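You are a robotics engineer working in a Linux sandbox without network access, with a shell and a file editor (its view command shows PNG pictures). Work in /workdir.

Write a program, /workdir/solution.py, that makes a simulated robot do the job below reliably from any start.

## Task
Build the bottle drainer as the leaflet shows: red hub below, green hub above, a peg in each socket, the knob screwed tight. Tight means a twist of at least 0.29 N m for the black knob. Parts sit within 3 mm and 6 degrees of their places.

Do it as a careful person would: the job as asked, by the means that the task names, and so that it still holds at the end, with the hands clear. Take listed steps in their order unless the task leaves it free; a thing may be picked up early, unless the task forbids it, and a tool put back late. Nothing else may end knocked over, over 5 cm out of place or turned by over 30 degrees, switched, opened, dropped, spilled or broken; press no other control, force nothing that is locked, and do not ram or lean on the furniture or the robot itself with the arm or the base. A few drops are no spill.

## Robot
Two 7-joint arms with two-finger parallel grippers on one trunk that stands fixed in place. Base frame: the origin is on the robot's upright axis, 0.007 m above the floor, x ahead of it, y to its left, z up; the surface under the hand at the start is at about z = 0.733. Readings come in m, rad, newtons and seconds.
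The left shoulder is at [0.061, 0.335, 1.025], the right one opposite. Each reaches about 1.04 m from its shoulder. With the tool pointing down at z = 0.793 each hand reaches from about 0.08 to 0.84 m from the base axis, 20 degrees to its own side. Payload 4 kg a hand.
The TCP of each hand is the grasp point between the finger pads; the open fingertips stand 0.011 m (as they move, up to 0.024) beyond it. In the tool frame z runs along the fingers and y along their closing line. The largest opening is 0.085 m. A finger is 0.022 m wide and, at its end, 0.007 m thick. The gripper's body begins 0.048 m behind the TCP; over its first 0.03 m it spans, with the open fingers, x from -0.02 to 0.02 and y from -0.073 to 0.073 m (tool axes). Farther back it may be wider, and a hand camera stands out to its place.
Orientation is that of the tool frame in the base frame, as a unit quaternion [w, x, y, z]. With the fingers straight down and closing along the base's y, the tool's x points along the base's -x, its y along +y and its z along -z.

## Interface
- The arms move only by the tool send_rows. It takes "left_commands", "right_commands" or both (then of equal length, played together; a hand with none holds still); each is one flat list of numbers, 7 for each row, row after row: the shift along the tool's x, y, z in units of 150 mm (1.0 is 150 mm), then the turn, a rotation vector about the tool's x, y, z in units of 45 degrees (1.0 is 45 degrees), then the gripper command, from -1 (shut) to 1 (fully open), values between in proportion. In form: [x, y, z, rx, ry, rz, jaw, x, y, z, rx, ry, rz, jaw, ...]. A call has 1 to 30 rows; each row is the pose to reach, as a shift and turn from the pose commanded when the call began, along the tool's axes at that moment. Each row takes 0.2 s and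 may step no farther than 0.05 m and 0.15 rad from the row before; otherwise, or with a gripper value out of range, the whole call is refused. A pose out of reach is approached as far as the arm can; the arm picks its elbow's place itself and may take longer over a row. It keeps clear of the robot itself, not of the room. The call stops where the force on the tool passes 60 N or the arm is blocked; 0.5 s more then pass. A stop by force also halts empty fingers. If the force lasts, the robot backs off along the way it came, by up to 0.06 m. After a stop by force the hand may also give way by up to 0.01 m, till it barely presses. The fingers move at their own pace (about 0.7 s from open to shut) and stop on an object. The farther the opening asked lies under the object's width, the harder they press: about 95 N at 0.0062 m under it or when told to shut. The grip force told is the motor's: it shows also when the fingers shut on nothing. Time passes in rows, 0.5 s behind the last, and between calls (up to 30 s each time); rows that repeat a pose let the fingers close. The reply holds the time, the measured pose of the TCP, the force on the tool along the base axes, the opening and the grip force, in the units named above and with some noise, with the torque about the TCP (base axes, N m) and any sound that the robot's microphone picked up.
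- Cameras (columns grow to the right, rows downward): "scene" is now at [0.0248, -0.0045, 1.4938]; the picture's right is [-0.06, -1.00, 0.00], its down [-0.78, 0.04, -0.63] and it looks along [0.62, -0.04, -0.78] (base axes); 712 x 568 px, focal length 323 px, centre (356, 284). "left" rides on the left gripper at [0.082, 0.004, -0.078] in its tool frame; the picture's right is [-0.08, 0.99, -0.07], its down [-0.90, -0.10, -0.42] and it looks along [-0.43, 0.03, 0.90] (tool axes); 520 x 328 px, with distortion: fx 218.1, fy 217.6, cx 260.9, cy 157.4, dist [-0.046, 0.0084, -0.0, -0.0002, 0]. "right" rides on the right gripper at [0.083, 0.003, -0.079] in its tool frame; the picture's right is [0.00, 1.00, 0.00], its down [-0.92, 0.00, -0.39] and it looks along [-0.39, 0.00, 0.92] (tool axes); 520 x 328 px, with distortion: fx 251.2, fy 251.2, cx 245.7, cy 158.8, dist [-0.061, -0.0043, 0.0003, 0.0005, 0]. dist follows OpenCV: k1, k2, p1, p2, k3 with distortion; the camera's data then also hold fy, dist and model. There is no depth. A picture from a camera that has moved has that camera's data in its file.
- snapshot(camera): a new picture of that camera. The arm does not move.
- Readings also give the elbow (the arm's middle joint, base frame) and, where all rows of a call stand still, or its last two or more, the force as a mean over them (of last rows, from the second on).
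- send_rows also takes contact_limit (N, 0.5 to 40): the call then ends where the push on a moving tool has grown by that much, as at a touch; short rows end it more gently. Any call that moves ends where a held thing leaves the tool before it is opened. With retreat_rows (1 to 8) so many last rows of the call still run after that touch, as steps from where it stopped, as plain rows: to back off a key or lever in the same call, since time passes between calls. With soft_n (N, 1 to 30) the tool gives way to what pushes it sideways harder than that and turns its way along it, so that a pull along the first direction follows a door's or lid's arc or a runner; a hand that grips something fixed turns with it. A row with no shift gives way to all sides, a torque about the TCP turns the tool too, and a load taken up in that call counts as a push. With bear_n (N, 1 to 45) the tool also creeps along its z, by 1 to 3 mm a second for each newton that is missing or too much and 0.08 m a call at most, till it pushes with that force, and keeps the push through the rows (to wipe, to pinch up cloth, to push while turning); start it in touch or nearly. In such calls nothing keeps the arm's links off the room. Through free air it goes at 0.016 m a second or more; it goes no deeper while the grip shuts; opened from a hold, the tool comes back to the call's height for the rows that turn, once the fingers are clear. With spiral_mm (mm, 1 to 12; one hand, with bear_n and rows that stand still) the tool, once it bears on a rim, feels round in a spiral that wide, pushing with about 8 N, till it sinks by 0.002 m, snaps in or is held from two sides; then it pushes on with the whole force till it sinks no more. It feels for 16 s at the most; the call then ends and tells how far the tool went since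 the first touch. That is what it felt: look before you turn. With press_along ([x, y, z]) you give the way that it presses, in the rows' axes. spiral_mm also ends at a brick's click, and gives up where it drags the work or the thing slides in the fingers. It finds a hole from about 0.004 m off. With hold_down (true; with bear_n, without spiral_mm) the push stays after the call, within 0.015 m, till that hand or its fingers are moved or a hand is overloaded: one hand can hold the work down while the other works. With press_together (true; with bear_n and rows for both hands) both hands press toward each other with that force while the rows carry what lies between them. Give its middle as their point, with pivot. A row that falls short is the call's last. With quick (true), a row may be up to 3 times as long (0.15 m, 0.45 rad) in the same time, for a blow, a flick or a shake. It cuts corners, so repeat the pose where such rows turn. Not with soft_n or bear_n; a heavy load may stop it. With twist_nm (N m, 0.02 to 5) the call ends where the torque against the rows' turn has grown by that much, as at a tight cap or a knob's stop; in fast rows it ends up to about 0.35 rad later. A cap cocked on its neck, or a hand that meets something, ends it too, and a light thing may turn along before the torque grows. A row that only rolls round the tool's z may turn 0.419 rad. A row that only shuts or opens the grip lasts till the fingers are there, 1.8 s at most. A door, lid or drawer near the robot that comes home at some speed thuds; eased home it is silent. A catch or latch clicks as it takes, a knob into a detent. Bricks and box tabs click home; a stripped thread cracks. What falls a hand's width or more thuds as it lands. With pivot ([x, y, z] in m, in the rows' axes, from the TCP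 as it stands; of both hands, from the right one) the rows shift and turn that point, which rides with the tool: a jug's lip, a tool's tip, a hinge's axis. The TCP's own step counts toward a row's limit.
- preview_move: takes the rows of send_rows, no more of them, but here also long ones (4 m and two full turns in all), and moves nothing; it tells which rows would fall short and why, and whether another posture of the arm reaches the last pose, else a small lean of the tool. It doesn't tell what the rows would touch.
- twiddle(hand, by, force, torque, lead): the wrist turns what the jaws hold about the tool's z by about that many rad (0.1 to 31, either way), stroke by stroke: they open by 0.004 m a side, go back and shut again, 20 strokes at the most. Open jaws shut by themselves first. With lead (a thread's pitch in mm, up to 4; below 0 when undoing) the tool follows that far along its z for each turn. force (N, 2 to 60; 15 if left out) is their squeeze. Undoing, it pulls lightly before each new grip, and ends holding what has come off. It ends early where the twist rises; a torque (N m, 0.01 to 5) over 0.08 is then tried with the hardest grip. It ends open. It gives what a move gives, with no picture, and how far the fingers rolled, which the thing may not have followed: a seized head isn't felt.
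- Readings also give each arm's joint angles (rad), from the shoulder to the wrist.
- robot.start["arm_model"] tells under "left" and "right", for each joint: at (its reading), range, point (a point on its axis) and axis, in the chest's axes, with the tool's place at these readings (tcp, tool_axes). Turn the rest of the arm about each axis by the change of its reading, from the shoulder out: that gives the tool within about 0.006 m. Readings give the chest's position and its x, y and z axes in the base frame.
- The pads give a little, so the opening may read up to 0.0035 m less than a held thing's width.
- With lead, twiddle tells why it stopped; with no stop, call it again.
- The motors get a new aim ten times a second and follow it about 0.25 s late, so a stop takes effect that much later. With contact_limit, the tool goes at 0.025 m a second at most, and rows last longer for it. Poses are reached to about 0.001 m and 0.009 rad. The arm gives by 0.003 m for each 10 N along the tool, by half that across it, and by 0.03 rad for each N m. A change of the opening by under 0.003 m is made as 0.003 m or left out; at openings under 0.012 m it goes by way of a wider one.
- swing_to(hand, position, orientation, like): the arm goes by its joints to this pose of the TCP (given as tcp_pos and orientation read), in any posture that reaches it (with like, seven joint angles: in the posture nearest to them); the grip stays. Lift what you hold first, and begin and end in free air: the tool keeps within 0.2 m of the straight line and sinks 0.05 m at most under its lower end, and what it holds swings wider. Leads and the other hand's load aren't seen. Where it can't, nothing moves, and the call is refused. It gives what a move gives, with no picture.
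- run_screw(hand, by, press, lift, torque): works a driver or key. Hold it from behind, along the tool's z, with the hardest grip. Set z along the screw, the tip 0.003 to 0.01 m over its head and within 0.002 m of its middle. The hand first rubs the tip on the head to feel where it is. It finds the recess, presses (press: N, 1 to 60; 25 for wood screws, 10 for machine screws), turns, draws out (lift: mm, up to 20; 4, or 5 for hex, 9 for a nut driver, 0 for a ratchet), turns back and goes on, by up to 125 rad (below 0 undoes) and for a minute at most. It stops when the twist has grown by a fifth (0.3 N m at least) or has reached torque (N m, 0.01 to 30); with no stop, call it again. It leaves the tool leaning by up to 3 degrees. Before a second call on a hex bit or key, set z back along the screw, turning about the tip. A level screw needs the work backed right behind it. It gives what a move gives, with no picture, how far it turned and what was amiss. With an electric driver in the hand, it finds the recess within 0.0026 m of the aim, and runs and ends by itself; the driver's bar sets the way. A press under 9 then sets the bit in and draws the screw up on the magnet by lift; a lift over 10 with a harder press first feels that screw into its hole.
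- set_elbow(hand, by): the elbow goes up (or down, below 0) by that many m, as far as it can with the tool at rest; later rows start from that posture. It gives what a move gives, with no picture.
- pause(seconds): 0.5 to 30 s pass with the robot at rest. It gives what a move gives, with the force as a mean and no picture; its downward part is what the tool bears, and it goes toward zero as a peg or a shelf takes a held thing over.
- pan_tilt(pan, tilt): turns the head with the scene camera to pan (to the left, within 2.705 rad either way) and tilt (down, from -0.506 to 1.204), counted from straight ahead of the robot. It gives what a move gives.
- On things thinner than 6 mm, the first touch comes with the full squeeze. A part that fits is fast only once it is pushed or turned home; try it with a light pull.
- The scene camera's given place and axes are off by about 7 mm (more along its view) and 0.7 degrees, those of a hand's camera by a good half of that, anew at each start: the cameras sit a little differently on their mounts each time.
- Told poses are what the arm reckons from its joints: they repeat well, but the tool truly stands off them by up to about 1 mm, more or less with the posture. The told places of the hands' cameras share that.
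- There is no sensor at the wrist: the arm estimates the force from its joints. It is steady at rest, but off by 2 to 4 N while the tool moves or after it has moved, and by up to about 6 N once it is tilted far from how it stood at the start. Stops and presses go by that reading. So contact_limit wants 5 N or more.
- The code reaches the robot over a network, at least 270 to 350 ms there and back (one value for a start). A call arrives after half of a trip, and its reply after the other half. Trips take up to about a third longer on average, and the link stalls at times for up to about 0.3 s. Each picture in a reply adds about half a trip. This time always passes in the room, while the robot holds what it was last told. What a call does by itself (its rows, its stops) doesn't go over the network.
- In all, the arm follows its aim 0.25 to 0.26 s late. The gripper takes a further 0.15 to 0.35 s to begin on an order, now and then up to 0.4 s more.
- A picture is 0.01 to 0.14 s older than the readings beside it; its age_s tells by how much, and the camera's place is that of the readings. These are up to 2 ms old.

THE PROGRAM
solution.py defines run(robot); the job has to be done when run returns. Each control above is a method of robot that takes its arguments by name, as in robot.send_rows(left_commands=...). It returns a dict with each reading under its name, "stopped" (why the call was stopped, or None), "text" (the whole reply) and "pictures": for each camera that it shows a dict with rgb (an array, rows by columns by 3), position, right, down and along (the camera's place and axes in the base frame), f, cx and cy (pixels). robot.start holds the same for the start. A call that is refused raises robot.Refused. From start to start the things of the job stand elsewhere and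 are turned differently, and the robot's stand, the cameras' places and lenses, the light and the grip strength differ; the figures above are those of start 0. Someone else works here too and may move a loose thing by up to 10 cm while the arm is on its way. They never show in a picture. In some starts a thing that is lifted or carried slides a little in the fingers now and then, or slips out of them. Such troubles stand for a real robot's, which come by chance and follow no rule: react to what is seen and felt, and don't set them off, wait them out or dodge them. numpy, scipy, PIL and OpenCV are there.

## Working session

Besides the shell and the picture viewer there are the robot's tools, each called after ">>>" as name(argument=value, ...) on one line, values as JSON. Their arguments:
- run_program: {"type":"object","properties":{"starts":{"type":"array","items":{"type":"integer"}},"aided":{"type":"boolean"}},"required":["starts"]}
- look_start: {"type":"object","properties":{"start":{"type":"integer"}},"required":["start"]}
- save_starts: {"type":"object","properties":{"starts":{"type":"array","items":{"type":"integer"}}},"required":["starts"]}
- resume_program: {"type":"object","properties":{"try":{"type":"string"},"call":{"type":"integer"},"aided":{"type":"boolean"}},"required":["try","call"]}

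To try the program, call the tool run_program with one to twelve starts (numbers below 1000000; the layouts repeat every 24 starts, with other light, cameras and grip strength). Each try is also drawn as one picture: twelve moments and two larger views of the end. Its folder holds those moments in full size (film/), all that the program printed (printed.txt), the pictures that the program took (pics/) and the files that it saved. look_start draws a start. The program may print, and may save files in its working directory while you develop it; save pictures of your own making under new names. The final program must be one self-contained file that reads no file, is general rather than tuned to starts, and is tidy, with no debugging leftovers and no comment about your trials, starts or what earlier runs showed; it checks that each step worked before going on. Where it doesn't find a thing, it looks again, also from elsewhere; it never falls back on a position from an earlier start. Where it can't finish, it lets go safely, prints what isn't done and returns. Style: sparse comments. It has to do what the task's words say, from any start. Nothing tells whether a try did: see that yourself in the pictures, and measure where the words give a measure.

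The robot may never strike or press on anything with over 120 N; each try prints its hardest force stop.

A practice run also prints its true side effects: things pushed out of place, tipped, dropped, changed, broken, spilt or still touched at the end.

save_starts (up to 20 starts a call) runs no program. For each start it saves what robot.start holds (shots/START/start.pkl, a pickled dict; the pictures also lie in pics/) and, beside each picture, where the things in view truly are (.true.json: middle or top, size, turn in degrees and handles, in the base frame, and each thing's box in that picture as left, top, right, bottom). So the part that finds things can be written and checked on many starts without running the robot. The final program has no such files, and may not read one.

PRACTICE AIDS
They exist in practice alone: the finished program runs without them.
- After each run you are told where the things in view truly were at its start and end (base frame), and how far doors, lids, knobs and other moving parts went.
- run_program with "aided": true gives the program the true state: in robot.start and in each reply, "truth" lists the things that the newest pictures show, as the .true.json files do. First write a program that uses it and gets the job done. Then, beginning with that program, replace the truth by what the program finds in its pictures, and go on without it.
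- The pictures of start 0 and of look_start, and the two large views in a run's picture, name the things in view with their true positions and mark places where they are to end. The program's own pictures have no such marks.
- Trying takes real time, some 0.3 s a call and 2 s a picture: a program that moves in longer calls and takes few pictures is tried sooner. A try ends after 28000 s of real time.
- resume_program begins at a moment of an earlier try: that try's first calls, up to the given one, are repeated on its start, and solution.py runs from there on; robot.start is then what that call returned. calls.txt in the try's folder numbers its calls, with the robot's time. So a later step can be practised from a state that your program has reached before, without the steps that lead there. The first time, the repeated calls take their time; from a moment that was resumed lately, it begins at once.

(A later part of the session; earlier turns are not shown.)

```bash
cd /workdir; cat src/50_planning.py src/60_arms.py
```

```text
# ---------------------------------------------------------------- reach and clearance

UPPER_ARM, FOREARM, HAND_LENGTH, ELBOW_OUT = 0.4207, 0.3143, 0.3095, rad(20)
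JOINT_SIGNS = {"left": np.array([-1, 1, 1, 1, 1, 1, 1]), "right": np.array([1, 1, -1, 1, -1, 1, -1])}
WIDE_OPEN, STAND_OFF, HOVER = 0.085, 0.065, 0.022
OPENINGS = {PEG: 0.03, KNOB: 0.065, RED_HUB: 0.072, GREEN_HUB: 0.072}
BLOCKED = 100.0


def attitude(lean, roll):
    """The tool rolled about the vertical and then leant by a level rotation vector."""
    return rot(lean) @ about(UP, roll) @ DOWN


def to_node(p, R):
    """A pose as place, lean and roll, in which routes run straight."""
    lean = turn_onto(-UP, R[:, 2])
    level = rot(-lean) @ R
    return np.array([*p, *lean[:2], np.arctan2(-level[1, 0], -level[0, 0])])


def from_nodes(nodes):
    return nodes[:, :3], attitude(nodes[:, 3:6] * [1, 1, 0], nodes[:, 5])


def ramp(value, easy, limit):
    return np.maximum((value - easy) / (limit - easy), 0)


def penalty(share):
    """Cost of using up that share of a margin."""
    return share ** 2 + BLOCKED * share * (share > 1)


class Posture:
    """The arm's likely posture for an array of tool poses, with the elbow up and a little outward."""

    def __init__(self, shoulder, P, R):
        self.shoulder, self.wrist = shoulder, P - HAND_LENGTH * R[..., 2]
        self.span, forward = norm(self.wrist - shoulder, axis=-1), unit(self.wrist - shoulder)
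        left = unit(np.cross(UP, forward))
        out = np.cos(ELBOW_OUT) * np.cross(forward, left) + np.sin(ELBOW_OUT) * np.sign(shoulder[1]) * left
        along = ((self.span ** 2 + UPPER_ARM ** 2 - FOREARM ** 2) / (2 * self.span))[..., None]
        self.upper = along * forward + np.sqrt(np.maximum(UPPER_ARM ** 2 - along ** 2, 0)) * out
        self.fore, self.hinge = unit(self.wrist - shoulder - self.upper), np.cross(out, forward)
        W = np.stack([np.cross(self.hinge, self.fore), self.hinge, self.fore], -2) @ R * [-1, -1, 1]
        self.bend = np.arccos(np.clip(W[..., 2, 2], -1, 1))
        self.swing = np.arctan2(W[..., 1, 2], W[..., 0, 2])
        self.spin = wrap(np.arctan2(W[..., 1, 0] - W[..., 0, 1], W[..., 0, 0] + W[..., 1, 1]) - self.swing)

    def unwind(self, swing, spin):
        """Makes the wrist joints continuous along the last axis, beginning near the given ones."""
        roll, own = np.unwrap(self.swing + self.spin), np.unwrap(self.swing, period=np.pi)
        roll += 2 * np.pi * np.round((swing + spin - roll[..., :1]) / (2 * np.pi))
        self.swing = own + np.pi * np.round((swing - own[..., :1]) / np.pi)
        self.spin = roll - self.swing

    def strain(self):
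        """How much of the margin to each of the arm's limits is used up."""
        from_trunk = np.minimum(*(norm((self.wrist - point)[..., :2], axis=-1) for point in (0, self.shoulder)))
        return np.array([ramp(self.span, 0.66, 0.725), ramp(self.span, 0.34, 0.26), ramp(from_trunk, 0.28, 0.17),
                         ramp(self.bend, 1.7, 1.99), ramp(self.bend, 0.5, -0.1),
                         ramp(np.abs(self.swing), 1.0, 2.9), ramp(np.abs(self.spin), 2.2, 2.95)])

    def joints(self, hand):
        turn, tip = np.arctan2(self.upper[1], self.upper[0]), angle_between(UP, unit(self.upper))
        x, y, _ = self.hinge @ about(UP, turn) @ about(Y, tip)
        elbow = angle_between(unit(self.upper), self.fore)
        return JOINT_SIGNS[hand] * [turn, tip, np.arctan2(-x, y), elbow, self.swing, self.bend, self.spin]


def hand_spheres(width):
    """The gripper, its camera and the wrist as rows of x, y, z and radius in the tool frame."""
    tip, y = fingertip(width), width / 2
    side = [(x, y + 0.0035, tip - back, 0.004) for x in (-0.007, 0.007) for back in (0.004, 0.014, 0.024, 0.034)]
    side += [(0, y + 0.0035, tip - 0.004, 0.004), (0, y + 0.009, tip - 0.018, 0.008), (0, y + 0.012, tip - 0.032, 0.01),
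             (0, y + 0.016, tip - 0.048, 0.015), (0, y + 0.025, tip - 0.06, 0.016), (0, 0.043 + 0.3 * y, -0.064, 0.02),
             (0.013, 0.018, -0.055, 0.008), (-0.013, 0.018, -0.055, 0.008), (0.056, 0.03, -0.16, 0.024)]
    middle = [(0.013, 0, -0.055, 0.008), (-0.013, 0, -0.055, 0.008), (0, 0, -0.1, 0.04), (0.082, 0, -0.08, 0.014),
              (0.09, 0, -0.1, 0.03), (0.05, 0, -0.125, 0.025)]
    middle += [(0, 0, z, 0.05) for z in np.linspace(-0.145, -HAND_LENGTH, 5)]
    return np.vstack([side, np.array(side) * [1, -1, 1, 1], middle])


def thing_spheres(thing):
    """A carried part as spheres, with one more under its foot in case it slides."""
    rows = [(*thing.point(-0.008 * UP), PEG_RADIUS)]
    for rod in thing.bulk:
        inset = min(rod.radius / 2, rod.half) * rod.axis
        count = max(int(rod.half / rod.radius) + 1, 2)
        rows += [(*p, 1.1 * rod.radius) for p in np.linspace(rod.a + inset, rod.b - inset, count)]
    return np.array(rows)


class Room:
    """What stands in the way: the table top, groups of known solids and clutter of uncertain size."""

    def __init__(self, table, groups, clutter):
        self.table, self.groups = table, groups + [[solid] for solid in clutter]
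        self.caps = np.array([np.inf] * (1 + len(groups)) + [1.0] * len(clutter))[:, None]

    def gaps(self, P, R, spheres, far=0.06):
        """The least gap from the spheres to the table and to each group, at each pose."""
        centres = (P[..., None, :] + spheres[:, :3] @ np.swapaxes(R, -1, -2)).reshape(-1, 3)
        radii, squares = np.resize(spheres[:, 3], len(centres)), np.einsum("ij,ij->i", centres, centres)
        layers = [(centres[:, 2] - radii - self.table + GRAZE).reshape(-1, len(spheres)).min(1)]
        for solids in self.groups:
            middle = np.mean([s.centre for s in solids], 0)
            bound = max(norm(s.centre - middle) + s.bound for s in solids) + far
            near = np.flatnonzero(squares - centres @ (2 * middle) + middle @ middle < (radii + bound) ** 2)
            layer = np.full(len(layers[0]), far)
            if len(near):
                points = centres[near]
                distances = np.min([solid.distance(points) for solid in solids], 0)
                np.minimum.at(layer, near // len(spheres), distances - radii[near])
            layers.append(layer)
        return np.reshape(layers, (-1,) + P.shape[:-1])

    def crowding(self, P, R, spheres, wanted=0.02, least=0.003):
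        """Cost of the tightest place along the first axis of P."""
        return np.minimum(penalty(ramp(self.gaps(P, R, spheres).min(1), wanted, least)), self.caps).sum(0)


class Route:
    """A clear way between two poses over two via points, improved by random trial."""

    KNOTS = np.concatenate([np.arange(12) / 12, 1 + np.arange(24) / 24, 2 + np.arange(13) / 12])
    BLEND = np.array([np.maximum(1 - np.abs(k - np.arange(4)), 0) for k in KNOTS])

    def __init__(self, room, spheres, shoulder, wrist, start, goal, rng):
        self.room, self.spheres, self.shoulder, self.wrist = room, spheres, shoulder, wrist
        a, b = to_node(*start), to_node(*goal)
        b[5] = a[5] + wrap(b[5] - a[5])
        ends = [b + [0, 0, 0, 0, 0, 2 * np.pi * k] for k in (0, 1, -1)]
        rises = np.outer([0, 0.04, 0.08, 0.14, 0.2], [0, 0, 1, 0, 0, 0])
        tries = np.array([[a, (a + t * (end - a) + rise) * lean, (end - t * (end - a) + rise) * lean, end]
                          for end in ends for rise in rises for t in (0.05, 0.3)
                          for lean in (1, [1, 1, 1, 0.3, 0.3, 1])])
        for rounds in range(14):
            costs = self.rate(tries)
            order = np.argsort(costs)
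            self.cost, self.nodes = costs[order[0]], self.BLEND @ tries[order[0]]
            if self.clear and (rounds >= 3 or self.cost < 1):
                break
            tries = np.tile(tries[order[:6]], (8, 1, 1))
            size = rng.choice([0.15, 0.4, 1.0], (42, 1, 1)) * [0.08, 0.08, 0.08, 0.3, 0.3, 0.6]
            tries[6:, 1:3] += rng.normal(size=(42, 2, 6)) * size

    @property
    def clear(self):
        return self.cost < BLOCKED

    def rate(self, tries):
        nodes = self.BLEND @ tries
        P, R = from_nodes(nodes.reshape(-1, 6))
        P, R = P.reshape(len(tries), -1, 3), R.reshape(len(tries), -1, 3, 3)
        gone = np.cumsum(norm(np.diff(nodes, axis=1, prepend=nodes[:, :1]) * [1, 1, 1, 0.2, 0.2, 0.08], axis=2), 1)
        posture = Posture(self.shoulder, P, R)
        posture.unwind(*self.wrist)
        strain = posture.strain()
        strain /= np.maximum(strain[..., :1] + 0.03, 1)
        gaps = self.room.gaps(P, R, self.spheres)
        least = np.minimum(gaps[..., :1] + 0.1 * gone, gaps[..., -1:] + 0.1 * (gone[:, -1:] - gone)) - 0.002
        least = np.minimum(least, 0.015)
        shares = np.vstack([strain, ramp(gaps, least + 0.025, least)])
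        worst = shares.max(2)
        return gone[:, -1] + 2 * (shares ** 2).mean(2).sum(0) + BLOCKED * (worst * (worst > 1)).sum(0)

    def poses(self, step, turn):
        """The route cut into rows no longer than that."""
        P, R = from_nodes(self.nodes)
        turns = norm(rotvec(R[1:] @ R[:-1].transpose(0, 2, 1)), axis=1)
        time = np.cumsum([0, *np.maximum(norm(np.diff(P, axis=0), axis=1) / step, turns / turn) + 1e-9])
        ticks = np.linspace(0, time[-1], int(time[-1]) + 2)[1:]
        return from_nodes(np.column_stack([np.interp(ticks, time, column) for column in self.nodes.T]))


class Grips:
    """Tool poses in a thing's own frame, each with a cost, and how wide the jaws stand on the way there."""

    def __init__(self, p, R, cost, opening):
        self.p, self.R, self.cost, self.opening = np.array(p), np.array(R), np.array(cost, float), opening

    @classmethod
    def on_axis(cls, rows, opening):
        """Rows of height, distance short of the axis, tilt and turn (degrees) and cost."""
        height, short, tilt, turn, cost = np.array(rows, float).T
        R = about(UP, rad(turn)) @ about(Y, -rad(tilt)) @ DOWN
        return cls(np.outer(height, UP) - short[:, None] * R[:, :, 2], R, cost, opening)

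    @classmethod
    def holding(cls, held):
        return cls([-held.p @ held.R], [held.R.T], [0], OPENINGS[held.shape])

    @classmethod
    def on_lying_peg(cls, peg, depth, opening):
        """From the side, with the pads' lowest corner that far past the peg's axis."""
        rows = []
        for tilt, inset, less in product([*range(20, 91, 10), -50, -70], (0.012, 0.025, 0.05), (0, 0.0015)):
            sin, cos = abs(np.sin(rad(tilt))), np.cos(rad(tilt))
            height = PEG_LENGTH * peg.scale - inset + ((depth - less) * cos - PAD_HALF[0]) / sin
            short = fingertip(2 * PEG_RADIUS) - (depth - less - PAD_HALF[0] * cos) / sin
            cost = ((abs(tilt) - 45) / 25) ** 2 + (tilt < 0) + 20 * abs(inset - 0.025) + 3 * (less > 0)
            rows.append((height, short, tilt, 0, cost))
        return cls.on_axis(rows, opening)


def grips_for(thing):
    """The grips that suit a part; one that has fallen over may also be taken from the side."""
    top = thing.shape.height * thing.scale
    if thing.shape is PEG and thing.fallen:
        return Grips.on_lying_peg(thing, 0.75 * PEG_RADIUS, 0.02)
    if thing.shape is PEG:
        rows = [(top - 0.02, 0, tilt, 0, ((tilt - 12) / 50) ** 2 + (not -35 < tilt < 55))
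                for tilt in range(-70, 71, 10)]
    elif thing.shape is KNOB:
        rows = [(top - 0.008, 0.011, tilt, 22.5, (tilt / 25) ** 2) for tilt in range(-50, 51, 10)]
        rows += [(top - 0.013, 0.019, tilt, 22.5, 1 + abs(tilt) / 60) for tilt in range(-180, 180, 15)
                 if thing.fallen and abs(tilt) > 40]
    else:
        tilts = [-55, -48, -20, 0, 15, 30, 42, 48, 55] + [-85, -70, 65, 75, 85, 95] * thing.fallen
        flat = np.degrees(BORES[thing.shape])
        rows = [(top - 0.018 - min(abs(tilt), 110 - abs(tilt)) / 25000, 0.006, tilt, flat + turn,
                 ((tilt - 20) / 70) ** 2 + 0.5 * (tilt < 0) + 0.6 * (turn > 0))
                for tilt in tilts for turn in (0, 15, 30, 45)]
    return Grips.on_axis(rows, OPENINGS[thing.shape])


class Station:
    """All ways to grip a part where it is, or is to be, in the seat given or loose, and to take it clear."""

    def __init__(self, thing, seat, grips, room, shoulders, period, travel=None):
        self.thing, self.seat, self.opening = thing, seat, grips.opening
        spins = thing.R @ about(UP, np.arange(0, 6.28, period or rad(15)))
        P, self.R = thing.p + np.einsum("kij,gj->gki", spins, grips.p), spins @ grips.R[:, None]
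        back = -STAND_OFF * self.R[..., 2]
        if travel is None:
            travel = (HOVER + seat.depth) * seat.way_out if seat else 0.014 * UP + 0.4 * back
        self.stops = np.array([P + d for d in (back, 0, travel, back / 2, back / 4, travel / 3, 2 * travel / 3)])
        to_screw = thing.shape is KNOB and seat is not None and seat.host is not TABLE
        self.cost, self.spin = {}, {}
        for arm, shoulder in shoulders.items():
            posture = Posture(shoulder, self.stops[:3], self.R)
            torn = (np.ptp(posture.spin, axis=0) > 2) | (np.ptp(posture.swing, axis=0) > 2)
            self.cost[arm] = penalty(posture.strain().max(1)).sum(0) + BLOCKED * torn
            self.spin[arm] = posture.spin[1] + posture.swing[1]
            if to_screw:
                stroke = 2 * np.pi * np.mean(self.cost[arm] < BLOCKED, 1, keepdims=True)
                too_oblique = angle_between(self.R[..., 2], -UP) > rad(33)
                self.cost[arm] += 3 * penalty(1.25 / np.maximum(stroke, 1)) + BLOCKED * too_oblique
        useful = np.min(list(self.cost.values()), 0) < BLOCKED
        if useful.any():
            crowding = 2 * room.crowding(self.stops[:, useful], self.R[useful], hand_spheres(self.opening))
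            for cost in self.cost.values():
                cost[useful] += crowding

    def poses(self, grip, spin):
        """Tool poses: stood off, gripping, and with the thing taken clear."""
        return [(p, self.R[grip, spin]) for p in self.stops[:3, grip, spin]]


def viewpoints(arm, room, solids, point, distance, along, unlike):
    """Tool poses from which the hand's camera sees the point roughly along a direction, but unlike the given views."""
    leans, rolls = disc(rad(45), rad(15)) + turn_onto(-UP, along), rad(np.arange(0, 360, 20))
    R = attitude(np.repeat(leans, len(rolls), 0), np.tile(rolls, len(leans)))
    sight = R @ arm.camera.axes @ unit([0, -0.15, 1])
    P = point - distance * sight - R @ arm.camera.eye
    posture = Posture(arm.shoulder, P, R)
    cost = 2 * penalty(posture.strain()).sum(0) + penalty(ramp(room.gaps(P, R, arm.spheres), 0.06, 0.035)).sum(0)
    cost += 0.3 * norm(P - arm.aim[0], axis=1) + 0.05 * np.abs(posture.swing + posture.spin - sum(arm.wrist))
    cost += ramp(angle_between(sight, along), rad(40), rad(65)) ** 2
    cost += 3 * hidden(point - distance * sight, point, solids)
    for view in unlike:
        cost += np.exp(-(angle_between(sight, unit(point - view.eye)) / 0.6) ** 2)
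        cost += np.exp(-angle_between(R[:, :, 1], view.R[:, 0]) ** 2)
    return [(cost[i], arm, (P[i], R[i])) for i in np.argsort(cost)[:40:5] if cost[i] < BLOCKED]


def transfers(sources, goals, grips):
    """Cost, arm, grip, source, its spin, goal and its spin for all workable pairs, the cheapest first."""
    found = []
    for source, goal, arm in [(source, goal, arm) for source in sources for goal in goals for arm in source.cost]:
        fetch = source.cost[arm] + 0.05 * np.abs(source.spin[arm] - sum(arm.wrist)) + grips.cost[:, None]
        turning = 0.08 * np.abs(source.spin[arm][:, :, None] - goal.spin[arm][:, None])
        for grip, cost in enumerate(fetch[:, :, None] + goal.cost[arm][:, None] + turning):
            taken, left = np.unravel_index(cost.argmin(), cost.shape)
            if cost.min() < BLOCKED:
                found.append((cost.min(), arm, grip, source, taken, goal, left))
    return sorted(found, key=first)


# ---------------------------------------------------------------- moving the arms

class Snag(Exception):
    """A step didn't work out."""


def thin(poses, count):
    """At most count of the poses, the last among them."""
    return poses[::-1][::-(-len(poses) // count)][::-1]


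class Link:
    """The robot with its newest readings and its cameras."""

    def __init__(self, robot):
        self.robot, self.readings = robot, robot.start
        self.cameras = {name: Camera(robot.start, name) for name in ("scene", *HANDS)}

    def move(self, control, **arguments):
        try:
            self.readings = getattr(self.robot, control)(**arguments)
        except self.robot.Refused as refusal:
            raise Snag(f"the robot refused a move: {refusal}") from None
        return self.readings

    def look(self, name):
        return View(self.cameras[name], self.robot.snapshot(camera=name)["pictures"][name], self.readings)


class Arm:
    """aim is the pose last commanded, from which rows count; held is a thing in the tool frame."""

    def __init__(self, link, hand):
        self.link, self.hand, self.camera = link, hand, link.cameras[hand]
        self.shoulder = shoulder_of(link.readings, hand)
        self.aim, self.opening, self.held = self.pose, WIDE_OPEN, None

    def reading(self, name):
        return np.array(self.link.readings[f"{self.hand}_{name}"])

    @property
    def pose(self):
        return tool_pose(self.link.readings, self.hand)

    @property
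    def home(self):
        """A pose off to the arm's own side, out of the scene camera's way."""
        bearing = 1.1 * np.sign(self.shoulder[1])
        roll = bearing + np.pi - np.clip(sum(self.wrist), -1.8, 1.8)
        return self.shoulder + 0.49 * heading(bearing) + 0.06 * UP, attitude(np.zeros(3), roll)

    @property
    def load(self):
        return self.held.placed(*self.pose)

    @property
    def has_dropped(self):
        return self.held is not None and self.reading("width") < 0.006

    @property
    def wrist(self):
        """Swing and spin of the wrist, as they would be with the elbow in its usual place."""
        joints = self.reading("joint angles") * JOINT_SIGNS[self.hand]
        swing = wrap(Posture(self.shoulder, *self.pose).swing + np.pi * (joints[5] < 0))
        return swing, joints[4] + joints[6] - swing

    @property
    def spheres(self):
        spheres = hand_spheres(min(float(self.reading("width")), WIDE_OPEN))
        return spheres if self.held is None else np.vstack([spheres, thing_spheres(self.held)])

    def rows(self, P, R):
        p, frame = self.aim
        turns = rotvec(frame.T @ R)
        for last, turn in zip(turns, turns[1:]):
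            if norm(turn - 2 * np.pi * unit(turn) - last) < norm(turn - last):
                turn -= 2 * np.pi * unit(turn)
        jaw = np.full(len(P), np.clip(2 * self.opening / WIDE_OPEN - 1, -1, 1))
        rows = np.column_stack([(P - p) @ frame / 0.15, turns / rad(45), jaw])
        return {self.hand + "_commands": rows.ravel().tolist()}

    def can_follow(self, poses, onward=()):
        P, R = map(np.array, zip(*thin(poses, 30 - len(onward)), *onward))
        try:
            reply = self.link.robot.preview_move(**self.rows(P, R))
        except self.link.robot.Refused:
            return False
        return not any("fall short" in key for key in reply)

    def follow(self, P, R, **options):
        """Plays the poses; tells whether they ran to their end."""
        for part in np.array_split(np.arange(len(P)), -(-len(P) // 30)):
            reply = self.link.move("send_rows", **self.rows(P[part], R[part]), **options)
            if "left the tool" in str(reply["stopped"]):
                self.link.move("pause", seconds=1.0)
            (p, frame), last = self.pose, part[-1]
            lag, twist = p - P[last], rotvec(frame @ R[last].T)
            if self.has_dropped:
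                self.aim = p, frame
                raise Snag(f"the {self.held.name} has slipped from the fingers")
            if reply["stopped"] or any("out of reach" in key for key in reply):
                self.aim = p, frame
                return False
            share = 1.0 if "bear_n" in options or norm(lag) > 0.01 or norm(twist) > 0.04 else 0.25
            self.aim = P[last] + share * lag, rot(share * twist) @ R[last]
        return True

    def straight(self, p, R=None, step=0.03, exact=False, **options):
        """A straight move; an exact one makes up for how far the tool now stands off its aim."""
        (start, frame), (origin, measured) = self.aim, self.pose if exact else self.aim
        shift, turn = p - origin, np.zeros(3) if R is None else rotvec(R @ measured.T)
        shares = np.linspace(0, 1, int(max(norm(shift) / step, norm(turn) / 0.12)) + 2)[1:, None]
        return self.follow(start + shares * shift, rot(shares * turn) @ frame, **options)

    def back_off(self):
        self.straight(self.aim[0] - STAND_OFF * self.aim[1][:, 2], step=0.015)

    def set_jaws(self, opening):
        if opening != self.opening:
            self.opening = opening
            self.straight(self.aim[0])

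    def swing(self, p, R):
        """Goes there by the joints, into the usual posture."""
        x, y, z, w = Rotation.from_matrix(R).as_quat().tolist()
        like = Posture(self.shoulder, p, R).joints(self.hand).tolist()
        with suppress(Snag):
            self.link.move("swing_to", hand=self.hand, position=p.tolist(), orientation=[w, x, y, z], like=like)
            self.aim = self.pose
```

```bash
cd /workdir; cat src/70_bench.py
```

```text
# ---------------------------------------------------------------- keeping track of the table

class Bench:
    """The robot, what it knows of the things before it, and how it moves and looks among them."""

    def __init__(self, robot):
        self.link = Link(robot)
        self.arms = [Arm(self.link, hand) for hand in HANDS]
        self.shoulders = {arm: arm.shoulder for arm in self.arms}
        self.rng = np.random.default_rng(0)
        self.table, self.base = 0.74, None
        self.things, self.lost, self.places = [], [], []
        self.clutter = [Box([0.8, 0, self.table], [0.55, 1.0, 0.15])]

    def other(self, arm):
        return self.arms[arm is self.arms[0]]

    def family(self, thing):
        return [thing] + [part for child in self.things if child.seat and child.seat.host is thing
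                          for part in self.family(child)]

    def vacant(self, shape):
        taken = {thing.seat for thing in self.things}
        return [seat for thing in self.things for seat in thing.seats if seat.takes is shape and seat not in taken]

    def solids(self, *excluded):
        things = self.things + [arm.load for arm in self.arms if arm.held not in (None, *excluded)]
        return [solid for thing in things if thing not in excluded for solid in thing.solids]

    def keep_out(self, thing):
        """The space that a thing may take up if someone has moved it."""
        tops = np.array([part.top for part in self.family(thing)]) - thing.p
        return Cylinder(thing.p, thing.p + max(*tops[:, 2], 0.02) * UP, 0.11 + norm(tops[:, :2], axis=1).max())

    def room(self, *excluded, mover=None):
        groups = [thing.bulk for thing in self.things if thing not in excluded]
        groups += [[self.keep_out(thing)] for thing in self.lost]
        if mover:
            other = self.other(mover)
            groups.append(arm_solids(self.link.readings, other.hand) + (other.load.bulk if other.held else []))
        return Room(self.table, groups, self.clutter)

    def shift(self, thing, found):
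        """Gives the thing a new pose and takes along all that sits on it."""
        for part in reversed(self.family(thing)):
            part.take_pose(part.seen_from(thing.p, thing.R).placed(found.p, found.R))

    def miss(self, thing):
        """Notes that a thing has to be looked for; gives the snag to raise."""
        thing.seat, thing.fitted = None, False
        self.lost.append(thing)
        return Snag(f"the {thing.name} isn't where it should be")

    def route(self, arm, goal):
        return Route(self.room(mover=arm), arm.spheres, arm.shoulder, arm.wrist, arm.aim, goal, self.rng)

    def travel(self, arm, goal, onward=()):
        """Goes to the goal if there is a clear way to it and the arm can go on from there."""
        route = self.route(arm, goal)
        P, R = route.poses(0.04, 0.14)
        return route.clear and arm.can_follow([*zip(P, R)], onward) and arm.follow(P, R)

    def park(self, arm):
        for _ in range(4):
            if norm(arm.pose[0] - arm.home[0]) < 0.02 or self.travel(arm, arm.home):
                break
            route = self.route(arm, arm.home)
            if route.clear:
                arm.follow(*route.poses(0.03, 0.1))
            else:
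                arm.back_off()
        if min(arm.reading("joint angles")[[1, 5]]) < 0:
            arm.swing(*arm.home)

    def park_both(self):
        for arm in self.arms:
            self.park(arm)

    def look_at(self, point, distance, unlike=(), through=(), arm=None, along=-UP):
        """A picture from the given hand, or else from the empty hand that suits best."""
        viewers = [arm] if arm else [viewer for viewer in self.arms if not viewer.held]
        solids = self.solids(*through) + (arm_solids(self.link.readings, self.other(arm).hand) if arm else [])
        for farther in (1, 1.2, 1.45):
            options = [viewpoints(viewer, self.room(mover=arm), solids, point, farther * distance, along, unlike)
                       for viewer in viewers]
            for _, viewer, pose in sorted(sum(options, []), key=first):
                if not arm:
                    self.park(self.other(viewer))
                if self.travel(viewer, pose):
                    return self.link.look(viewer.hand)
        raise Snag("no hand gets to a place to look from")

    def find_base(self):
        self.park_both()
        pan, tilt = self.link.robot.start["head pan, tilt"]
        for turn in (0, 0.35, -0.35):
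            if abs(self.link.readings["head pan, tilt"][0] - pan - turn) > 0.1:
                self.link.move("pan_tilt", pan=pan + turn, tilt=tilt)
            scene = self.link.look("scene")
            for p, _ in spots(scene, "red", self.table + 0.02, 0.09, 0.135, [], 3):
                guess = Thing("base", BASE, p - 0.02 * UP, np.eye(3), 0.97)
                base = settle(guess, [scene], [], 0.02, 0, STANDING * [1, 1, 10, 1, 1, 1])
                if agreement(base, [scene], [])[0] > 0.45:
                    return scene, base
        raise Snag("the base isn't to be seen")

    def measure_base(self):
        """Finds the base and calibrates all cameras on it. Gives it with the pictures, the scene camera's first."""
        start = self.link.robot.start
        for name, camera in self.link.cameras.items():
            camera.fix = np.zeros(6)
            if name in HANDS:
                seat_camera(View(camera, start["pictures"][name], start))
        scene, early = self.find_base()
        self.things, self.lost, views = [early, find_leaflet(early, [scene], early.solids)], [early], []
        for arm in self.arms:
            own, beside = [], early.p + [0, 0.09 * np.sign(arm.shoulder[1]), 0.06]
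            for point, distance in [(beside, 0.35)] * 3 + [(early.p + 0.13 * UP, 0.26)]:
                own.append(self.look_at(point, distance, own, [early], arm))
            views += own
            self.park(arm)
        scene, rough = self.find_base()
        if norm(scene.project(rough.point(TRAY_RIM * UP)) - scene.project(early.point(TRAY_RIM * UP))) > 1.2:
            raise Snag("the base was moved while the robot looked at it")

        guesses = [Thing("base", BASE, [*rough.p[:2], self.table + rise], np.eye(3), scale)
                   for rise in np.linspace(-0.018, 0.018, 7) for scale in (0.92, 0.97, 1.02)]
        base = best_shift(guesses, views, [], disc(0.045, 0.004), 3)[1]
        calibrate(views, [base], (6, 5, 4, 3))
        base = post_yaw(base, views, [])
        sights = [unit(thing.point(TRAY_RIM * UP) - scene.eye) for thing in (rough, base)]
        scene.camera.fix[3:] += turn_onto(*sights) @ scene.R
        calibrate([scene, *views], [base], (3, 2, 1.5))
        if min(agreement(base, [view], [])[0] for view in views) < LIKELY:
            raise Snag("the pictures of the base don't agree")
        return base, [scene, *views]

    def survey(self):
        base, views = self.measure_base()
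        leaflet = find_leaflet(base, views[:1], base.solids)
        self.things, self.lost, found, missing = [base, leaflet], [], {base: base}, []
        for name, shape in [("block", BLOCK), ("block", BLOCK), ("red hub", RED_HUB), ("green hub", GREEN_HUB),
                            ("knob", KNOB)]:
            parts = with_pegs(Thing(name, shape, base.p, np.eye(3), base.scale))
            score, whole = search(group(parts), views, base.p[2], self.solids())
            if score > LIKELY:
                self.things += parts
                self.shift(parts[0], whole)
                found[parts[0]] = whole
            else:
                self.lost.append(parts[0])
                missing += parts
        calibrate(views, list(found.values()), (3, 2, 1.5, 1.5))
        for thing, whole in found.items():
            self.shift(thing, whole)
            for part in self.family(thing):
                part.scale = base.scale
        leaflet.take_pose(refine(leaflet, views, self.solids(leaflet), STANDING, reaches=(5, 3, 2)))
        self.base, self.table, self.places = base, base.p[2], [thing.p for thing in found]
        self.clutter = clutter(views[0], self.table, [solid for thing in self.things for solid in thing.bulk])
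        self.things += missing

    def rating(self, thing, views):
        """Agreement and visible share of a thing with all that sits on it."""
        parts = self.family(thing)
        return agreement(group(parts), views, self.solids(*parts))

    def track(self, thing, views):
        """Fits all that a thing stands with to new pictures; false if they show that it is gone."""
        parts = self.family(thing.root)
        whole, solids = group(parts), self.solids(*parts)
        if agreement(whole, views, solids)[1] < 0.15:
            return True
        fit = refine(whole, views, solids, SETTLED, pivot=whole.middle)
        if agreement(fit, views, solids)[0] < SURE:
            fit = better(fit, settle(whole, views, solids, 0.02, rad(20)), views, solids, 0.1)
        if agreement(fit, views, solids)[0] < (0.42 if whole.fallen else 0.5):
            return False
        self.shift(parts[0], fit)
        for hub in parts[1:]:
            if hub.shape in BORES and self.rating(hub, views)[1] > 0.25:
                self.take_up_play(hub, views)
        return whole.fallen or self.rating(parts[0], views)[0] > LIKELY

    def verify(self, thing, views):
        if not self.track(thing, views):
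            raise self.miss(thing.root)

    def take_up_play(self, hub, views):
        parts = self.family(hub)
        whole, solids, sigma = group(parts), self.solids(*parts), [0.0002, 0.0002, 0, 0, 0, 0.02]
        turned = best_pose(whole, views, solids, STILL, np.outer(spread(0.1, 0.012), UP), whole.p, 1.5)
        fits = [refine(guess, views, solids, sigma) for guess in (whole, turned)]
        self.shift(hub, better(*fits, views, solids, 0.05))

    def glance(self):
        """Checks in the scene camera whether someone has moved a thing."""
        scene = self.link.look("scene")
        for thing in self.things:
            if thing.seat or thing.shape in (LEAFLET, PEG) or thing.fallen:
                continue
            parts = self.family(thing)
            whole, solids = group(parts), self.solids(*parts)
            score, seen = agreement(refine(whole, [scene], solids, SETTLED), [scene], solids)
            if score < 0.45 and seen > 0.6:
                new_score, found = search(whole, [scene], self.table, solids)
                if new_score > max(LIKELY, score + 0.2) and norm(found.p - thing.p) > 0.015:
                    raise self.miss(thing)

    def find(self, thing, views):
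        """The pose of a missing thing that the pictures confirm best: in a seat, standing or fallen."""
        parts = self.family(thing)
        whole, solids = group(parts), self.solids(*parts)
        seated = [in_seat(seat.holding(thing), seat, views, solids) for seat in self.vacant(thing.shape)]
        found = [(0.0, None)]
        if thing.shape is not PEG:
            found += [surest(seated, views, solids), search(whole, views, self.table, solids)]
        if max(found, key=first)[0] < SURE and whole.shape in OPENINGS and len(views) > 1:
            traces, floors = Traces(thing, views, self.table, solids), self.base.point(np.outer([0, TRAY_FLOOR], UP))
            fallen = [fit_freely(guess, views, solids, floors[:, 2]) for guess in [thing, *traces.guesses(self.rng)]]
            found += [(traces.score(fit) + 0.1, fit) for fit in seated]
            found += [(traces.score(fit) - 0.1 * ramp(norm(fit.p - thing.p), 0.3, 0.8), fit) for fit in fallen]
        return max(found, key=first)

    def locate(self, thing):
        """Looks for a thing from ever more places, beginning where it was last."""
        parts, last = self.family(thing), thing.at(thing.p)
        self.park_both()
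        scene, views = self.link.look("scene"), []
        places = [thing.p] * 3 + [self.base.p] * 3
        places += [np.array([x, y, self.table]) for x in (0.72, 0.45) for y in (0, -0.3, 0.3) for _ in range(2)]
        for place in places:
            score, found = self.find(thing, [*views[:3], scene])
            if score > 0.5:
                self.shift(thing, found)
                with suppress(Snag):
                    for count in range(2):
                        views.insert(0, self.look_at(found.middle, 0.29, views[:count], parts))
                    score, found = self.find(thing, [*views[:2], scene])
                    if score > LIKELY:
                        return self.recover(thing, found)
                self.shift(thing, last)
            with suppress(Snag):
                views.insert(0, self.look_at(place, 0.4, views[:2], parts))
        raise Snag(f"the {thing.name} isn't to be found")

    def recover(self, thing, found):
        self.shift(thing, found)
        self.lost.remove(thing)
        thing.seat = next((seat for seat in self.vacant(thing.shape) if seat.contains(thing)), None)
        thing.fitted = thing.shape is not KNOB and self.is_home(thing)

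    def is_home(self, thing):
        return thing.seat is not None and thing.root is self.base and thing.seat.height(thing) < 0.003


def with_pegs(thing):
    """The thing, and the pegs that a block comes with."""
    parts = [thing]
    for seat in thing.seats if thing.shape is BLOCK else []:
        parts.append(seat.holding(Thing("peg", PEG, thing.p, thing.R, thing.scale)))
        parts[-1].seat = seat
    return parts
```

```bash
cd /workdir; cat src/80_job.py
```

```text
# ---------------------------------------------------------------- the job

REST_DEPTH, REGRIP, TIGHT = 0.03, 0.06, 0.48
ASIDES = 0.001 * np.array([(0, 0), (0, 0), (3, 0), (-3, 0), (0, 2.5), (0, -2.5), (6, 0), (-6, 0)])


class Job(Bench):
    def __init__(self, robot):
        super().__init__(robot)
        self.screwed = False

    def source(self, thing, pose, grips):
        return Station(pose, thing.seat, grips, self.room(thing), self.shoulders, thing.shape.period)

    def goal(self, thing, seat, grips):
        room = self.room(thing) if thing.root is self.base or thing.seat is None else self.room()
        return Station(seat.holding(thing), seat, grips, room, self.shoulders, seat.period)

    def table_rests(self, thing):
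        """Free places on the table, between where things have stood, at which to put a part down."""
        places = np.array([(a + b) / 2 for a, b in combinations_with_replacement(self.places, 2)])
        gaps = self.room(thing).gaps(places, np.eye(3), np.array([[0, 0, 0.03, 0.055]]))[1:].min(0)
        order = np.argsort(norm(places[:, :2] - [0.5, 0], axis=1) - 3 * gaps)
        free = [places[i] for i in order if gaps[i] > 0.005][:3]
        headings = about(UP, rad(np.arange(0, 360, 45)))
        if thing.shape is PEG:
            leans = [R @ about(Y, rad(lean)) for lean in (90, 60, 30) for R in headings]
            return [Seat(TABLE, PEG, p + PEG_RADIUS * UP - R[:, 2] * [0.06, 0.06, 0], R, REST_DEPTH)
                    for R, p in product(leans, free)]
        rests = [Seat(TABLE, thing.shape, p, np.eye(3), REST_DEPTH) for p in free]
        if thing.shape is KNOB:
            on_flat = headings @ about(Y, np.pi / 2) @ about(UP, KNOB.period / 2)
            rise = KNOB_RADIUS * np.cos(KNOB.period / 2) * thing.scale * UP
            rests += [Seat(TABLE, KNOB, p + rise - 0.02 * R[:, 2], R, REST_DEPTH, KNOB.period)
                      for p, R in product(free, on_flat)]
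        return rests

    def rests(self, thing):
        holes = [seat for seat in self.vacant(thing.shape) if seat.host.shape is BLOCK]
        return holes if thing.shape is PEG else self.table_rests(thing)

    def pick(self, things, seats):
        """Takes one of the parts in a grip that suits a seat, the hardest to serve first.

        If no grip does, it takes it in one that suits a rest from which another grip will.
        Gives the arm and the seat or rest, or None.
        """
        part, grips = things[0], grips_for(things[0])
        sources = {self.source(thing, thing, grips): thing for thing in things}
        if part.shape is PEG and part.seat is None:
            sources[self.source(part, part.flipped(), grips)] = part
        goals, rests = [self.goal(part, seat, grips) for seat in seats], None
        for layer in range(3):
            choices = [transfers(sources, [goal], grips) for goal in goals]
            hardest = max(choices, key=lambda options: options[0][0] if options else 0, default=[])
            options = hardest[:12] * (layer == 0 and len(things) > 1) + sorted(sum(choices, []), key=first)[:25]
            for _, arm, grip, source, taken, goal, left in options:
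                if self.approach(arm, sources[source], source, source.poses(grip, taken), goal.poses(grip, left)):
                    sources[source].take_pose(source.thing)
                    self.grasp(arm, sources[source], *source.poses(grip, taken)[1:])
                    return arm, goal.seat
            rests = rests or [self.goal(part, seat, grips) for seat in self.rests(part)]
            goals = [rest for rest in rests if rest not in goals and transfers([rest], goals, grips)]
        return None

    def approach(self, arm, thing, source, taking, leaving):
        """Goes to stand off from the part, provided that the whole way on to its seat is open."""
        (before, at, lifted), (_, home, above) = taking, leaving
        self.park(self.other(arm))
        arm.set_jaws(source.opening)
        posture = Posture(arm.shoulder, *lifted)
        spheres = np.vstack([arm.spheres, thing_spheres(source.thing.seen_from(*at))])
        carry = Route(self.room(thing), spheres, arm.shoulder, (posture.swing, posture.spin), lifted, above, self.rng)
        return carry.clear and self.travel(arm, before, [at, lifted, *thin([*zip(*carry.poses(0.04, 0.14))], 12), home])

    def grasp(self, arm, thing, grip, lifted):
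        expected, in_hand, lift = thing.middle, thing.seen_from(*grip), lifted[0] - grip[0]
        views = [self.link.look(arm.hand)]
        self.verify(thing, views)
        if norm(thing.middle - expected) > 0.006:
            raise Snag(f"the {thing.name} has shifted")
        R = thing.R @ in_hand.R.T
        p = thing.p - R @ in_hand.p
        arm.straight(p - (STAND_OFF - 0.01) * R[:, 2], R, exact=True)
        arm.straight(p, R, 0.01, exact=True, contact_limit=8)
        if norm(arm.pose[0] - p) > 0.004 or not self.track(thing, views + [self.link.look(arm.hand)]):
            arm.back_off()
            raise self.miss(thing.root)
        arm.set_jaws(0.0)
        self.things.remove(thing)
        thing.take_pose(squeezed(thing.seen_from(*arm.pose)))
        arm.held, thing.seat, thing.fitted = thing, None, False
        arm.straight(arm.aim[0] + lift, step=0.012)
        if self.hold_in_doubt(arm, self.link.look(arm.hand)):
            self.settle_doubt(arm, unit(lift))

    def hold_in_doubt(self, arm, view):
        """Refits the part in the fingers; true if it has slid by more than the hand's own camera can vouch for."""
        if arm.held.shape is KNOB:
            return False
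        solids, (p, R), is_peg = self.solids(arm.held), view.tool, arm.held.shape is PEG
        fit = slid = refine(arm.held.placed(p, R), [view], solids, GRIPPED, R, p)
        if is_peg or agreement(fit, [view], solids)[0] < 0.65:
            slid = better(fit, fit_in_grip(fit, view.tool, [view], solids, not is_peg), [view], solids, 0.05)
        arm.held.take_pose((fit if is_peg else slid).seen_from(p, R))
        return agreement(slid, [view], solids)[0] < 0.45 or norm(slid.p - fit.p) > (0.002 if is_peg else 0.01)

    def settle_doubt(self, arm, way_out):
        """A peg is held out for the other hand's camera to measure; another part has to be taken anew."""
        arm.straight(arm.aim[0] + 0.03 * way_out, step=0.012)
        viewer, side = self.other(arm), np.sign(arm.shoulder[1]) * Y
        held_out = 0.47 * X + 0.14 * side + (self.table + 0.42) * UP, attitude(0 * UP, np.pi)
        if arm.held.shape is not PEG or not self.travel(arm, held_out):
            raise Snag(f"the {arm.held.name} has slid in the fingers")
        views, solids, load = [self.link.look(arm.hand)], self.solids(arm.held), arm.load
        for _ in range(4):
            views.append(self.look_at(load.middle, 0.24, views[1:], [arm.held], viewer, side))
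            fits = [fit_in_grip(load, arm.pose, views, solids, may_shift) for may_shift in (False, True)]
            score, fit = surest([load, *fits], views, solids)
            if score > 0.65 and len(views) > 2:
                break
        arm.held.take_pose(fit.seen_from(*arm.pose))
        self.park(viewer)

    def withdraw(self, arm):
        for seat in self.vacant(arm.held.shape):
            if seat.contains(arm.load):
                arm.straight(arm.aim[0] + (seat.depth + HOVER - seat.height(arm.load)) * seat.way_out, step=0.012)

    def bring(self, arm, seats):
        """Brings the held part over the first of the seats that its grip allows, and gives that seat."""
        self.withdraw(arm)
        self.park(self.other(arm))
        for seat in seats:
            station = self.goal(arm.held, seat, Grips.holding(arm.held))
            cost = station.cost[arm][0] + 0.08 * np.abs(station.spin[arm][0] - sum(arm.wrist))
            for spin in np.argsort(cost):
                _, home, above = station.poses(0, spin)
                if cost[spin] < BLOCKED and self.travel(arm, above, [home]):
                    return seat
        raise Snag(f"the {arm.held.name} can't be brought to its place in this grip")

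    def line_up(self, arm, seat, height, aside=(0, 0)):
        """The tool pose that has the held part in line with the seat, that high over its end.

        aside puts it a little off: along the pads (or, with a keyed part, round its axis) and across them.
        """
        goal, load, (along, across) = seat.holding(arm.held), arm.load, aside
        turn = rot(turn_onto(load.axis, goal.axis))
        if seat.period:
            twist = wrap(rotvec(goal.R @ (turn @ load.R).T) @ goal.axis, seat.period)
            turn, along = about(goal.axis, twist + along / SOCKET_RING) @ turn, 0
        R = turn @ arm.pose[1]
        offset = height * seat.way_out + along * np.cross(R[:, 1], seat.way_out) + across * R[:, 1]
        return goal.p + offset - R @ arm.held.p, R

    def take_aim(self, arm, seat, trial):
        """Fits the held part and the seat to new pictures; after a miss the other hand's camera helps."""
        views, viewer = [self.link.look(arm.hand)], self.other(arm)
        if self.hold_in_doubt(arm, views[0]) or trial == 1 and arm.held.shape is PEG:
            self.settle_doubt(arm, seat.way_out)
            self.bring(arm, [seat])
            views = [self.link.look(arm.hand)]
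        if trial and self.rating(seat.host.root, views)[1] < 0.3:
            with suppress(Snag):
                views.append(self.look_at(arm.load.p, 0.28, through=[arm.held], arm=viewer))
            self.park(viewer)
            p, R = arm.pose
            arm.held.take_pose(refine(arm.load, views, self.solids(arm.held), GRIPPED, R, p).seen_from(p, R))
        self.verify(seat.host, views)

    def insert(self, arm, seat):
        for trial, aside in enumerate(ASIDES):
            self.take_aim(arm, seat, trial)
            for clearance in (HOVER - 0.005, 0.008):
                pose = self.line_up(arm, seat, seat.depth + clearance, aside)
                arm.straight(*pose, 0.01, exact=True, contact_limit=12)
            if self.push_home(arm, seat, aside):
                return
            clear = max(seat.depth, seat.height(arm.load)) + HOVER
            arm.straight(*self.line_up(arm, seat, clear, aside), 0.015, exact=True)
        raise Snag(f"the {arm.held.name} doesn't go in")

    def start_thread(self, arm, seat):
        """Touches the stud's end with the knob's rim, then feels for where the knob sinks below that."""
        self.verify(self.base, [self.link.look(arm.hand)])
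        p, R = self.line_up(arm, seat, seat.depth, (0, 0.008))
        arm.straight(p + (HOVER - 0.005) * UP, R, 0.01, exact=True)
        if not arm.straight(p - 0.013 * UP, R, 0.01, exact=True, contact_limit=8):
            arm.held.p += (seat.depth - seat.height(arm.load)) * arm.held.axis
            for aside in disc(0.0034, 0.0017, -X)[:, :2]:
                arm.straight(arm.aim[0] + 0.007 * UP)
                for clearance in (0.007, 0.004):
                    arm.straight(*self.line_up(arm, seat, seat.depth + clearance, aside), exact=True)
                if self.push_home(arm, seat, aside):
                    return self.shift(self.base, self.base.at([*arm.load.p[:2], self.base.p[2]]))
        arm.straight(arm.aim[0] + (HOVER + 0.015) * UP)
        raise Snag("the knob doesn't go onto the stud")

    def push_home(self, arm, seat, aside=(0, 0)):
        """Lowers the part along the seat till it bears on something; tells whether that is the seat's end."""
        height, headway = seat.height(arm.load), 0.005 if arm.held.shape is PEG else 0.001
        for _ in range(10):
            before, aim = height, min(height, 0) - 0.005
            touched = not arm.straight(*self.line_up(arm, seat, aim, aside), 0.01, exact=True, contact_limit=8)
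            height = seat.height(arm.load)
            if height < (-0.0045 if seat.host.root is self.base else -0.012):
                break
            if height > before - headway or height < 0.0015 and (touched or height > aim + 0.002):
                return height < min(seat.depth / 2, 0.008)
        return False

    def release(self, arm, seat):
        thing = arm.held
        thing.take_pose(arm.load if seat is self.base.seats[2] else seat.resting(arm.load))
        arm.held, thing.seat = None, None if seat.host is TABLE else seat
        self.things.append(thing)
        arm.set_jaws(OPENINGS[thing.shape])
        arm.back_off()

    def confirm(self, thing, views):
        """Makes sure that a part sits home in its seat, looking from other places if need be."""
        self.track(thing, views)
        for _ in range(3):
            solids = self.solids(thing)
            thing.take_pose(in_seat(thing, thing.seat, views, solids))
            score, seen = agreement(thing, views, solids)
            if score > LIKELY and seen > 0.5 and self.rating(thing.seat.host, views)[1] > 0.4 and self.is_home(thing):
                thing.fitted = True
                return
            views = views + [self.look_at(thing.middle, 0.24, views, [thing, thing.seat.host])]
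        snag = self.miss(thing)
        self.verify(self.base, views)
        raise snag

    def place(self, arm, seats):
        thing, seat = arm.held, self.bring(arm, seats)
        if seat.host is TABLE:
            self.push_home(arm, seat)
            self.release(arm, seat)
            if thing.shape is PEG:
                self.miss(thing)
        elif thing.shape is KNOB:
            self.start_thread(arm, seat)
            self.screw(arm, seat)
        else:
            self.insert(arm, seat)
            self.release(arm, seat)
            if thing.root is self.base:
                self.confirm(thing, [self.link.look(arm.hand)])

    def free_turn(self, arm, pose, centre, way):
        """How far the hand can go round the knob, clockwise (1) or back (-1)."""
        angles = rad(np.arange(0, 235, 5))
        P, R = circling(pose, centre, way * angles)
        posture = Posture(arm.shoulder, P, R)
        posture.unwind(*arm.wrist)
        strain, gaps = posture.strain(), self.room().gaps(P, R, hand_spheres(REGRIP))
        free = np.all(strain < np.maximum(strain[:, :1] + 0.01, 0.9), 0)
        free &= np.all(gaps > np.minimum(gaps[:, :1] - 0.001, 0.004), 0)
        return angles[np.cumprod(free).sum() - 1]

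    def twist(self, arm, centre, step, press):
        """One stroke, bearing down so that the base stays put. Gives the turn made and whether the twist ended it."""
        before = arm.pose[1]
        angle = min(self.free_turn(arm, arm.aim, centre, 1), 27 * step)
        angles = np.append([0, 0], np.linspace(0, angle, int(np.ceil(angle / step - 0.01)) + 1))
        down = unit(0.22 * unit((arm.shoulder - centre) * [1, 1, 0]) - UP) @ before  # a pressing arm gives outward
        if arm.follow(*circling(arm.aim, centre, angles), bear_n=press, twist_nm=TIGHT, press_along=down.tolist()):
            return angle, False
        made = (0.3 - rotvec(arm.pose[1] @ before.T)[2]) % (2 * np.pi) - 0.3
        return made, "torque" in str(self.link.readings["stopped"])

    def regrip(self, arm, seat, height):
        """Lets go of the knob, turns back by a whole number of its flats and takes it again."""
        arm.set_jaws(REGRIP)
        self.track(self.base, [self.link.look(arm.hand)])
        p, R = self.line_up(arm, seat, height)
        centre, raised = seat.holding(arm.held).p, (p + 0.008 * UP, R)
        arm.straight(*raised)
        arm.aim = arm.pose
        back = (self.free_turn(arm, (p, R), centre, -1) + 0.01) // KNOB.period * KNOB.period
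        arm.follow(*circling(raised, centre, np.linspace(0, -back, int(back / 0.14) + 2)))
        for _ in range(2):
            arm.straight(*circling((p, R), centre, -back), exact=True)
        arm.set_jaws(0.0)

    def screw(self, arm, seat):
        """Screws the knob down till it withstands the twist in a fresh grip, and lets go of it."""
        knob, turned, press, was_stiff = arm.held, 0.0, 32, False
        travel = (STUD_TOP - KNOB_ENTRY - POST_TOP) * knob.scale
        try:
            for _ in range(100):
                made, stiff = self.twist(arm, seat.holding(knob).p, *((0.06, press) if turned > 25 else (0.14, 12)))
                turned += made
                if seat.height(arm.load) < -travel - 0.005:
                    press = max(0.75 * press, 12)
                elif stiff and was_stiff and made < 0.3 and turned > 20:
                    knob.fitted = True
                if knob.fitted or turned > 65:
                    break
                self.regrip(arm, seat, -min(THREAD_PITCH * turned / (2 * np.pi), travel))
                was_stiff = stiff
        finally:
            if turned > 10 or not arm.has_dropped:
                self.release(arm, seat)
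                self.screwed = True

    def study_post(self):
        view = self.look_at(self.base.point(0.16 * UP), 0.17, through=[self.base])
        solids = self.solids(self.base)
        self.base.take_pose(better(self.base, post_yaw(self.base, [view], solids), [view], solids, 0.1))
        self.verify(self.base, [view])
        self.base.take_pose(refine(self.base, [view], self.solids(self.base), [0, 0, 0, 0, 0, 0.05]))

    def inspect(self):
        """Looks over all the pegs once more."""
        views = []
        for _ in range(3):
            views.append(self.look_at(self.base.middle, 0.32, views, self.family(self.base)))
        self.verify(self.base, views)
        for peg in [thing for thing in self.things if thing.shape is PEG]:
            self.confirm(peg, views)

    def open_seats(self):
        """The seats that the leaflet's next step has to fill."""
        fitted = {thing.seat: thing for thing in self.things if thing.fitted}
        for seat in self.base.seats:
            if seat not in fitted:
                return [] if seat.takes is KNOB and self.screwed else [seat]
            if sockets := [socket for socket in fitted[seat].seats if socket not in fitted]:
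                return sockets
        return []

    def carry(self, things, seats):
        """Takes one of the parts to one of the seats, or to a rest on the way; false if there is no way to."""
        if picked := self.pick(things, seats):
            self.place(picked[0], picked[1:])
        return bool(picked)

    def drag_clear(self, peg):
        """Draws a lying peg lengthwise, under the shut fingertips, to where it can be gripped."""
        grips, touches, options = grips_for(peg), Grips.on_lying_peg(peg, -PEG_RADIUS, 0.0), []
        for pose, distance in product((peg, peg.flipped()), (0.04, 0.07, 0.1)):
            travel = distance * unit(pose.axis * [1, 1, 0])
            touching = Station(pose, None, touches, self.room(peg), self.shoulders, None, travel)
            options += transfers([touching], [self.source(peg, pose.at(pose.p + travel), grips)], grips)
        for _, arm, touch, touching, spin, _, _ in sorted(options, key=first)[:20]:
            before, (p, R), drawn = touching.poses(touch, spin)
            self.park(self.other(arm))
            arm.set_jaws(0.0)
            if self.travel(arm, before, [(p, R), drawn]):
                for height in (0.006, -0.005):
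                    arm.straight(p + height * UP, R, 0.01, exact=True, contact_limit=7)
                arm.straight(arm.aim[0] + drawn[0] - p, step=0.005, bear_n=7, press_along=(-UP @ R).tolist())
                arm.straight(arm.aim[0] + 0.012 * UP)
                arm.back_off()
                self.miss(peg)
                return True
        return False

    def make_way(self, stray):
        """Gives the hand room at a part that has fallen into a tight place."""
        if stray.shape is PEG and abs(stray.axis[2]) < 0.3 and self.drag_clear(stray):
            return True
        above = [peg for peg in self.things
                 if peg.shape is PEG and peg.fitted and norm((peg.middle - stray.middle)[:2]) < 0.1]
        above.sort(key=lambda peg: norm(peg.top - stray.middle))
        return any(self.carry([peg], self.rests(peg)) for peg in above)

    def install(self, seats):
        loose = [thing for thing in self.things if thing.shape is seats[0].takes and not thing.fitted]
        strays = [thing for thing in loose if thing.root.shape is not BLOCK]
        self.glance()
        if seats[0].takes in BORES:
            self.study_post()
        if self.carry(strays[:1] or loose, seats) or strays and self.make_way(strays[0]):
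            return
        if strays:
            self.miss(strays[0])
        raise Snag(f"no way found to bring the {loose[0].name} to its place")

    def note_drops(self):
        for arm in self.arms:
            if arm.has_dropped:
                thing = arm.held
                thing.take_pose(thing.at([*arm.load.middle[:2], self.table], np.eye(3)))
                arm.held = None
                self.things.append(thing)
                self.miss(thing)

    def advance(self):
        """Does what is needed next; true once nothing is left to do."""
        self.note_drops()
        holder = next((arm for arm in self.arms if arm.held), None)
        if self.base is None:
            self.survey()
        elif self.lost:
            self.locate(self.lost[-1])
        elif holder:
            self.place(holder, self.rests(holder.held) + self.open_seats() + self.table_rests(holder.held))
        elif seats := self.open_seats():
            self.install(seats)
        else:
            self.inspect()
            return True
        return False

    def build(self):
        snags = Counter()
        for _ in range(80):
            try:
                if self.advance():
                    return
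            except Snag as snag:
                stage = str(snag), sum(thing.fitted for thing in self.things)
                snags[stage] += 1
                if snags[stage] == 5:
                    return print(f"Giving up: {snag}.")

    def finish(self):
        """Puts down what is still held, takes the hands away and tells what isn't done."""
        for arm in self.arms:
            with suppress(Snag):
                if arm.held and not arm.has_dropped:
                    self.place(arm, self.table_rests(arm.held))
        self.note_drops()
        with suppress(Snag):
            self.park_both()
        undone = ["red hub", "green hub", "knob"] + ["peg"] * 12
        for thing in self.things:
            if thing.fitted:
                undone.remove(thing.name)
        print(f"Not in place: {', '.join(undone)}." if undone else "The drainer is built and the knob is tight.")


def circling(pose, centre, angles):
    """The pose turned clockwise about the vertical through centre by each of the angles."""
    turns = about(UP, -angles)
    return centre + turns @ (pose[0] - centre), turns @ pose[1]


def squeezed(held):
    """Where the closing pads put a part, in the tool frame."""
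    pinch = held.p - (held.p @ held.axis) * held.axis
    held.nudge(-pinch[1] * Y, turn_onto(held.axis, unit(held.axis * [1, 0, 1])), pinch)
    return held


def run(robot):
    job = Job(robot)
    try:
        job.build()
    finally:
        job.finish()
```

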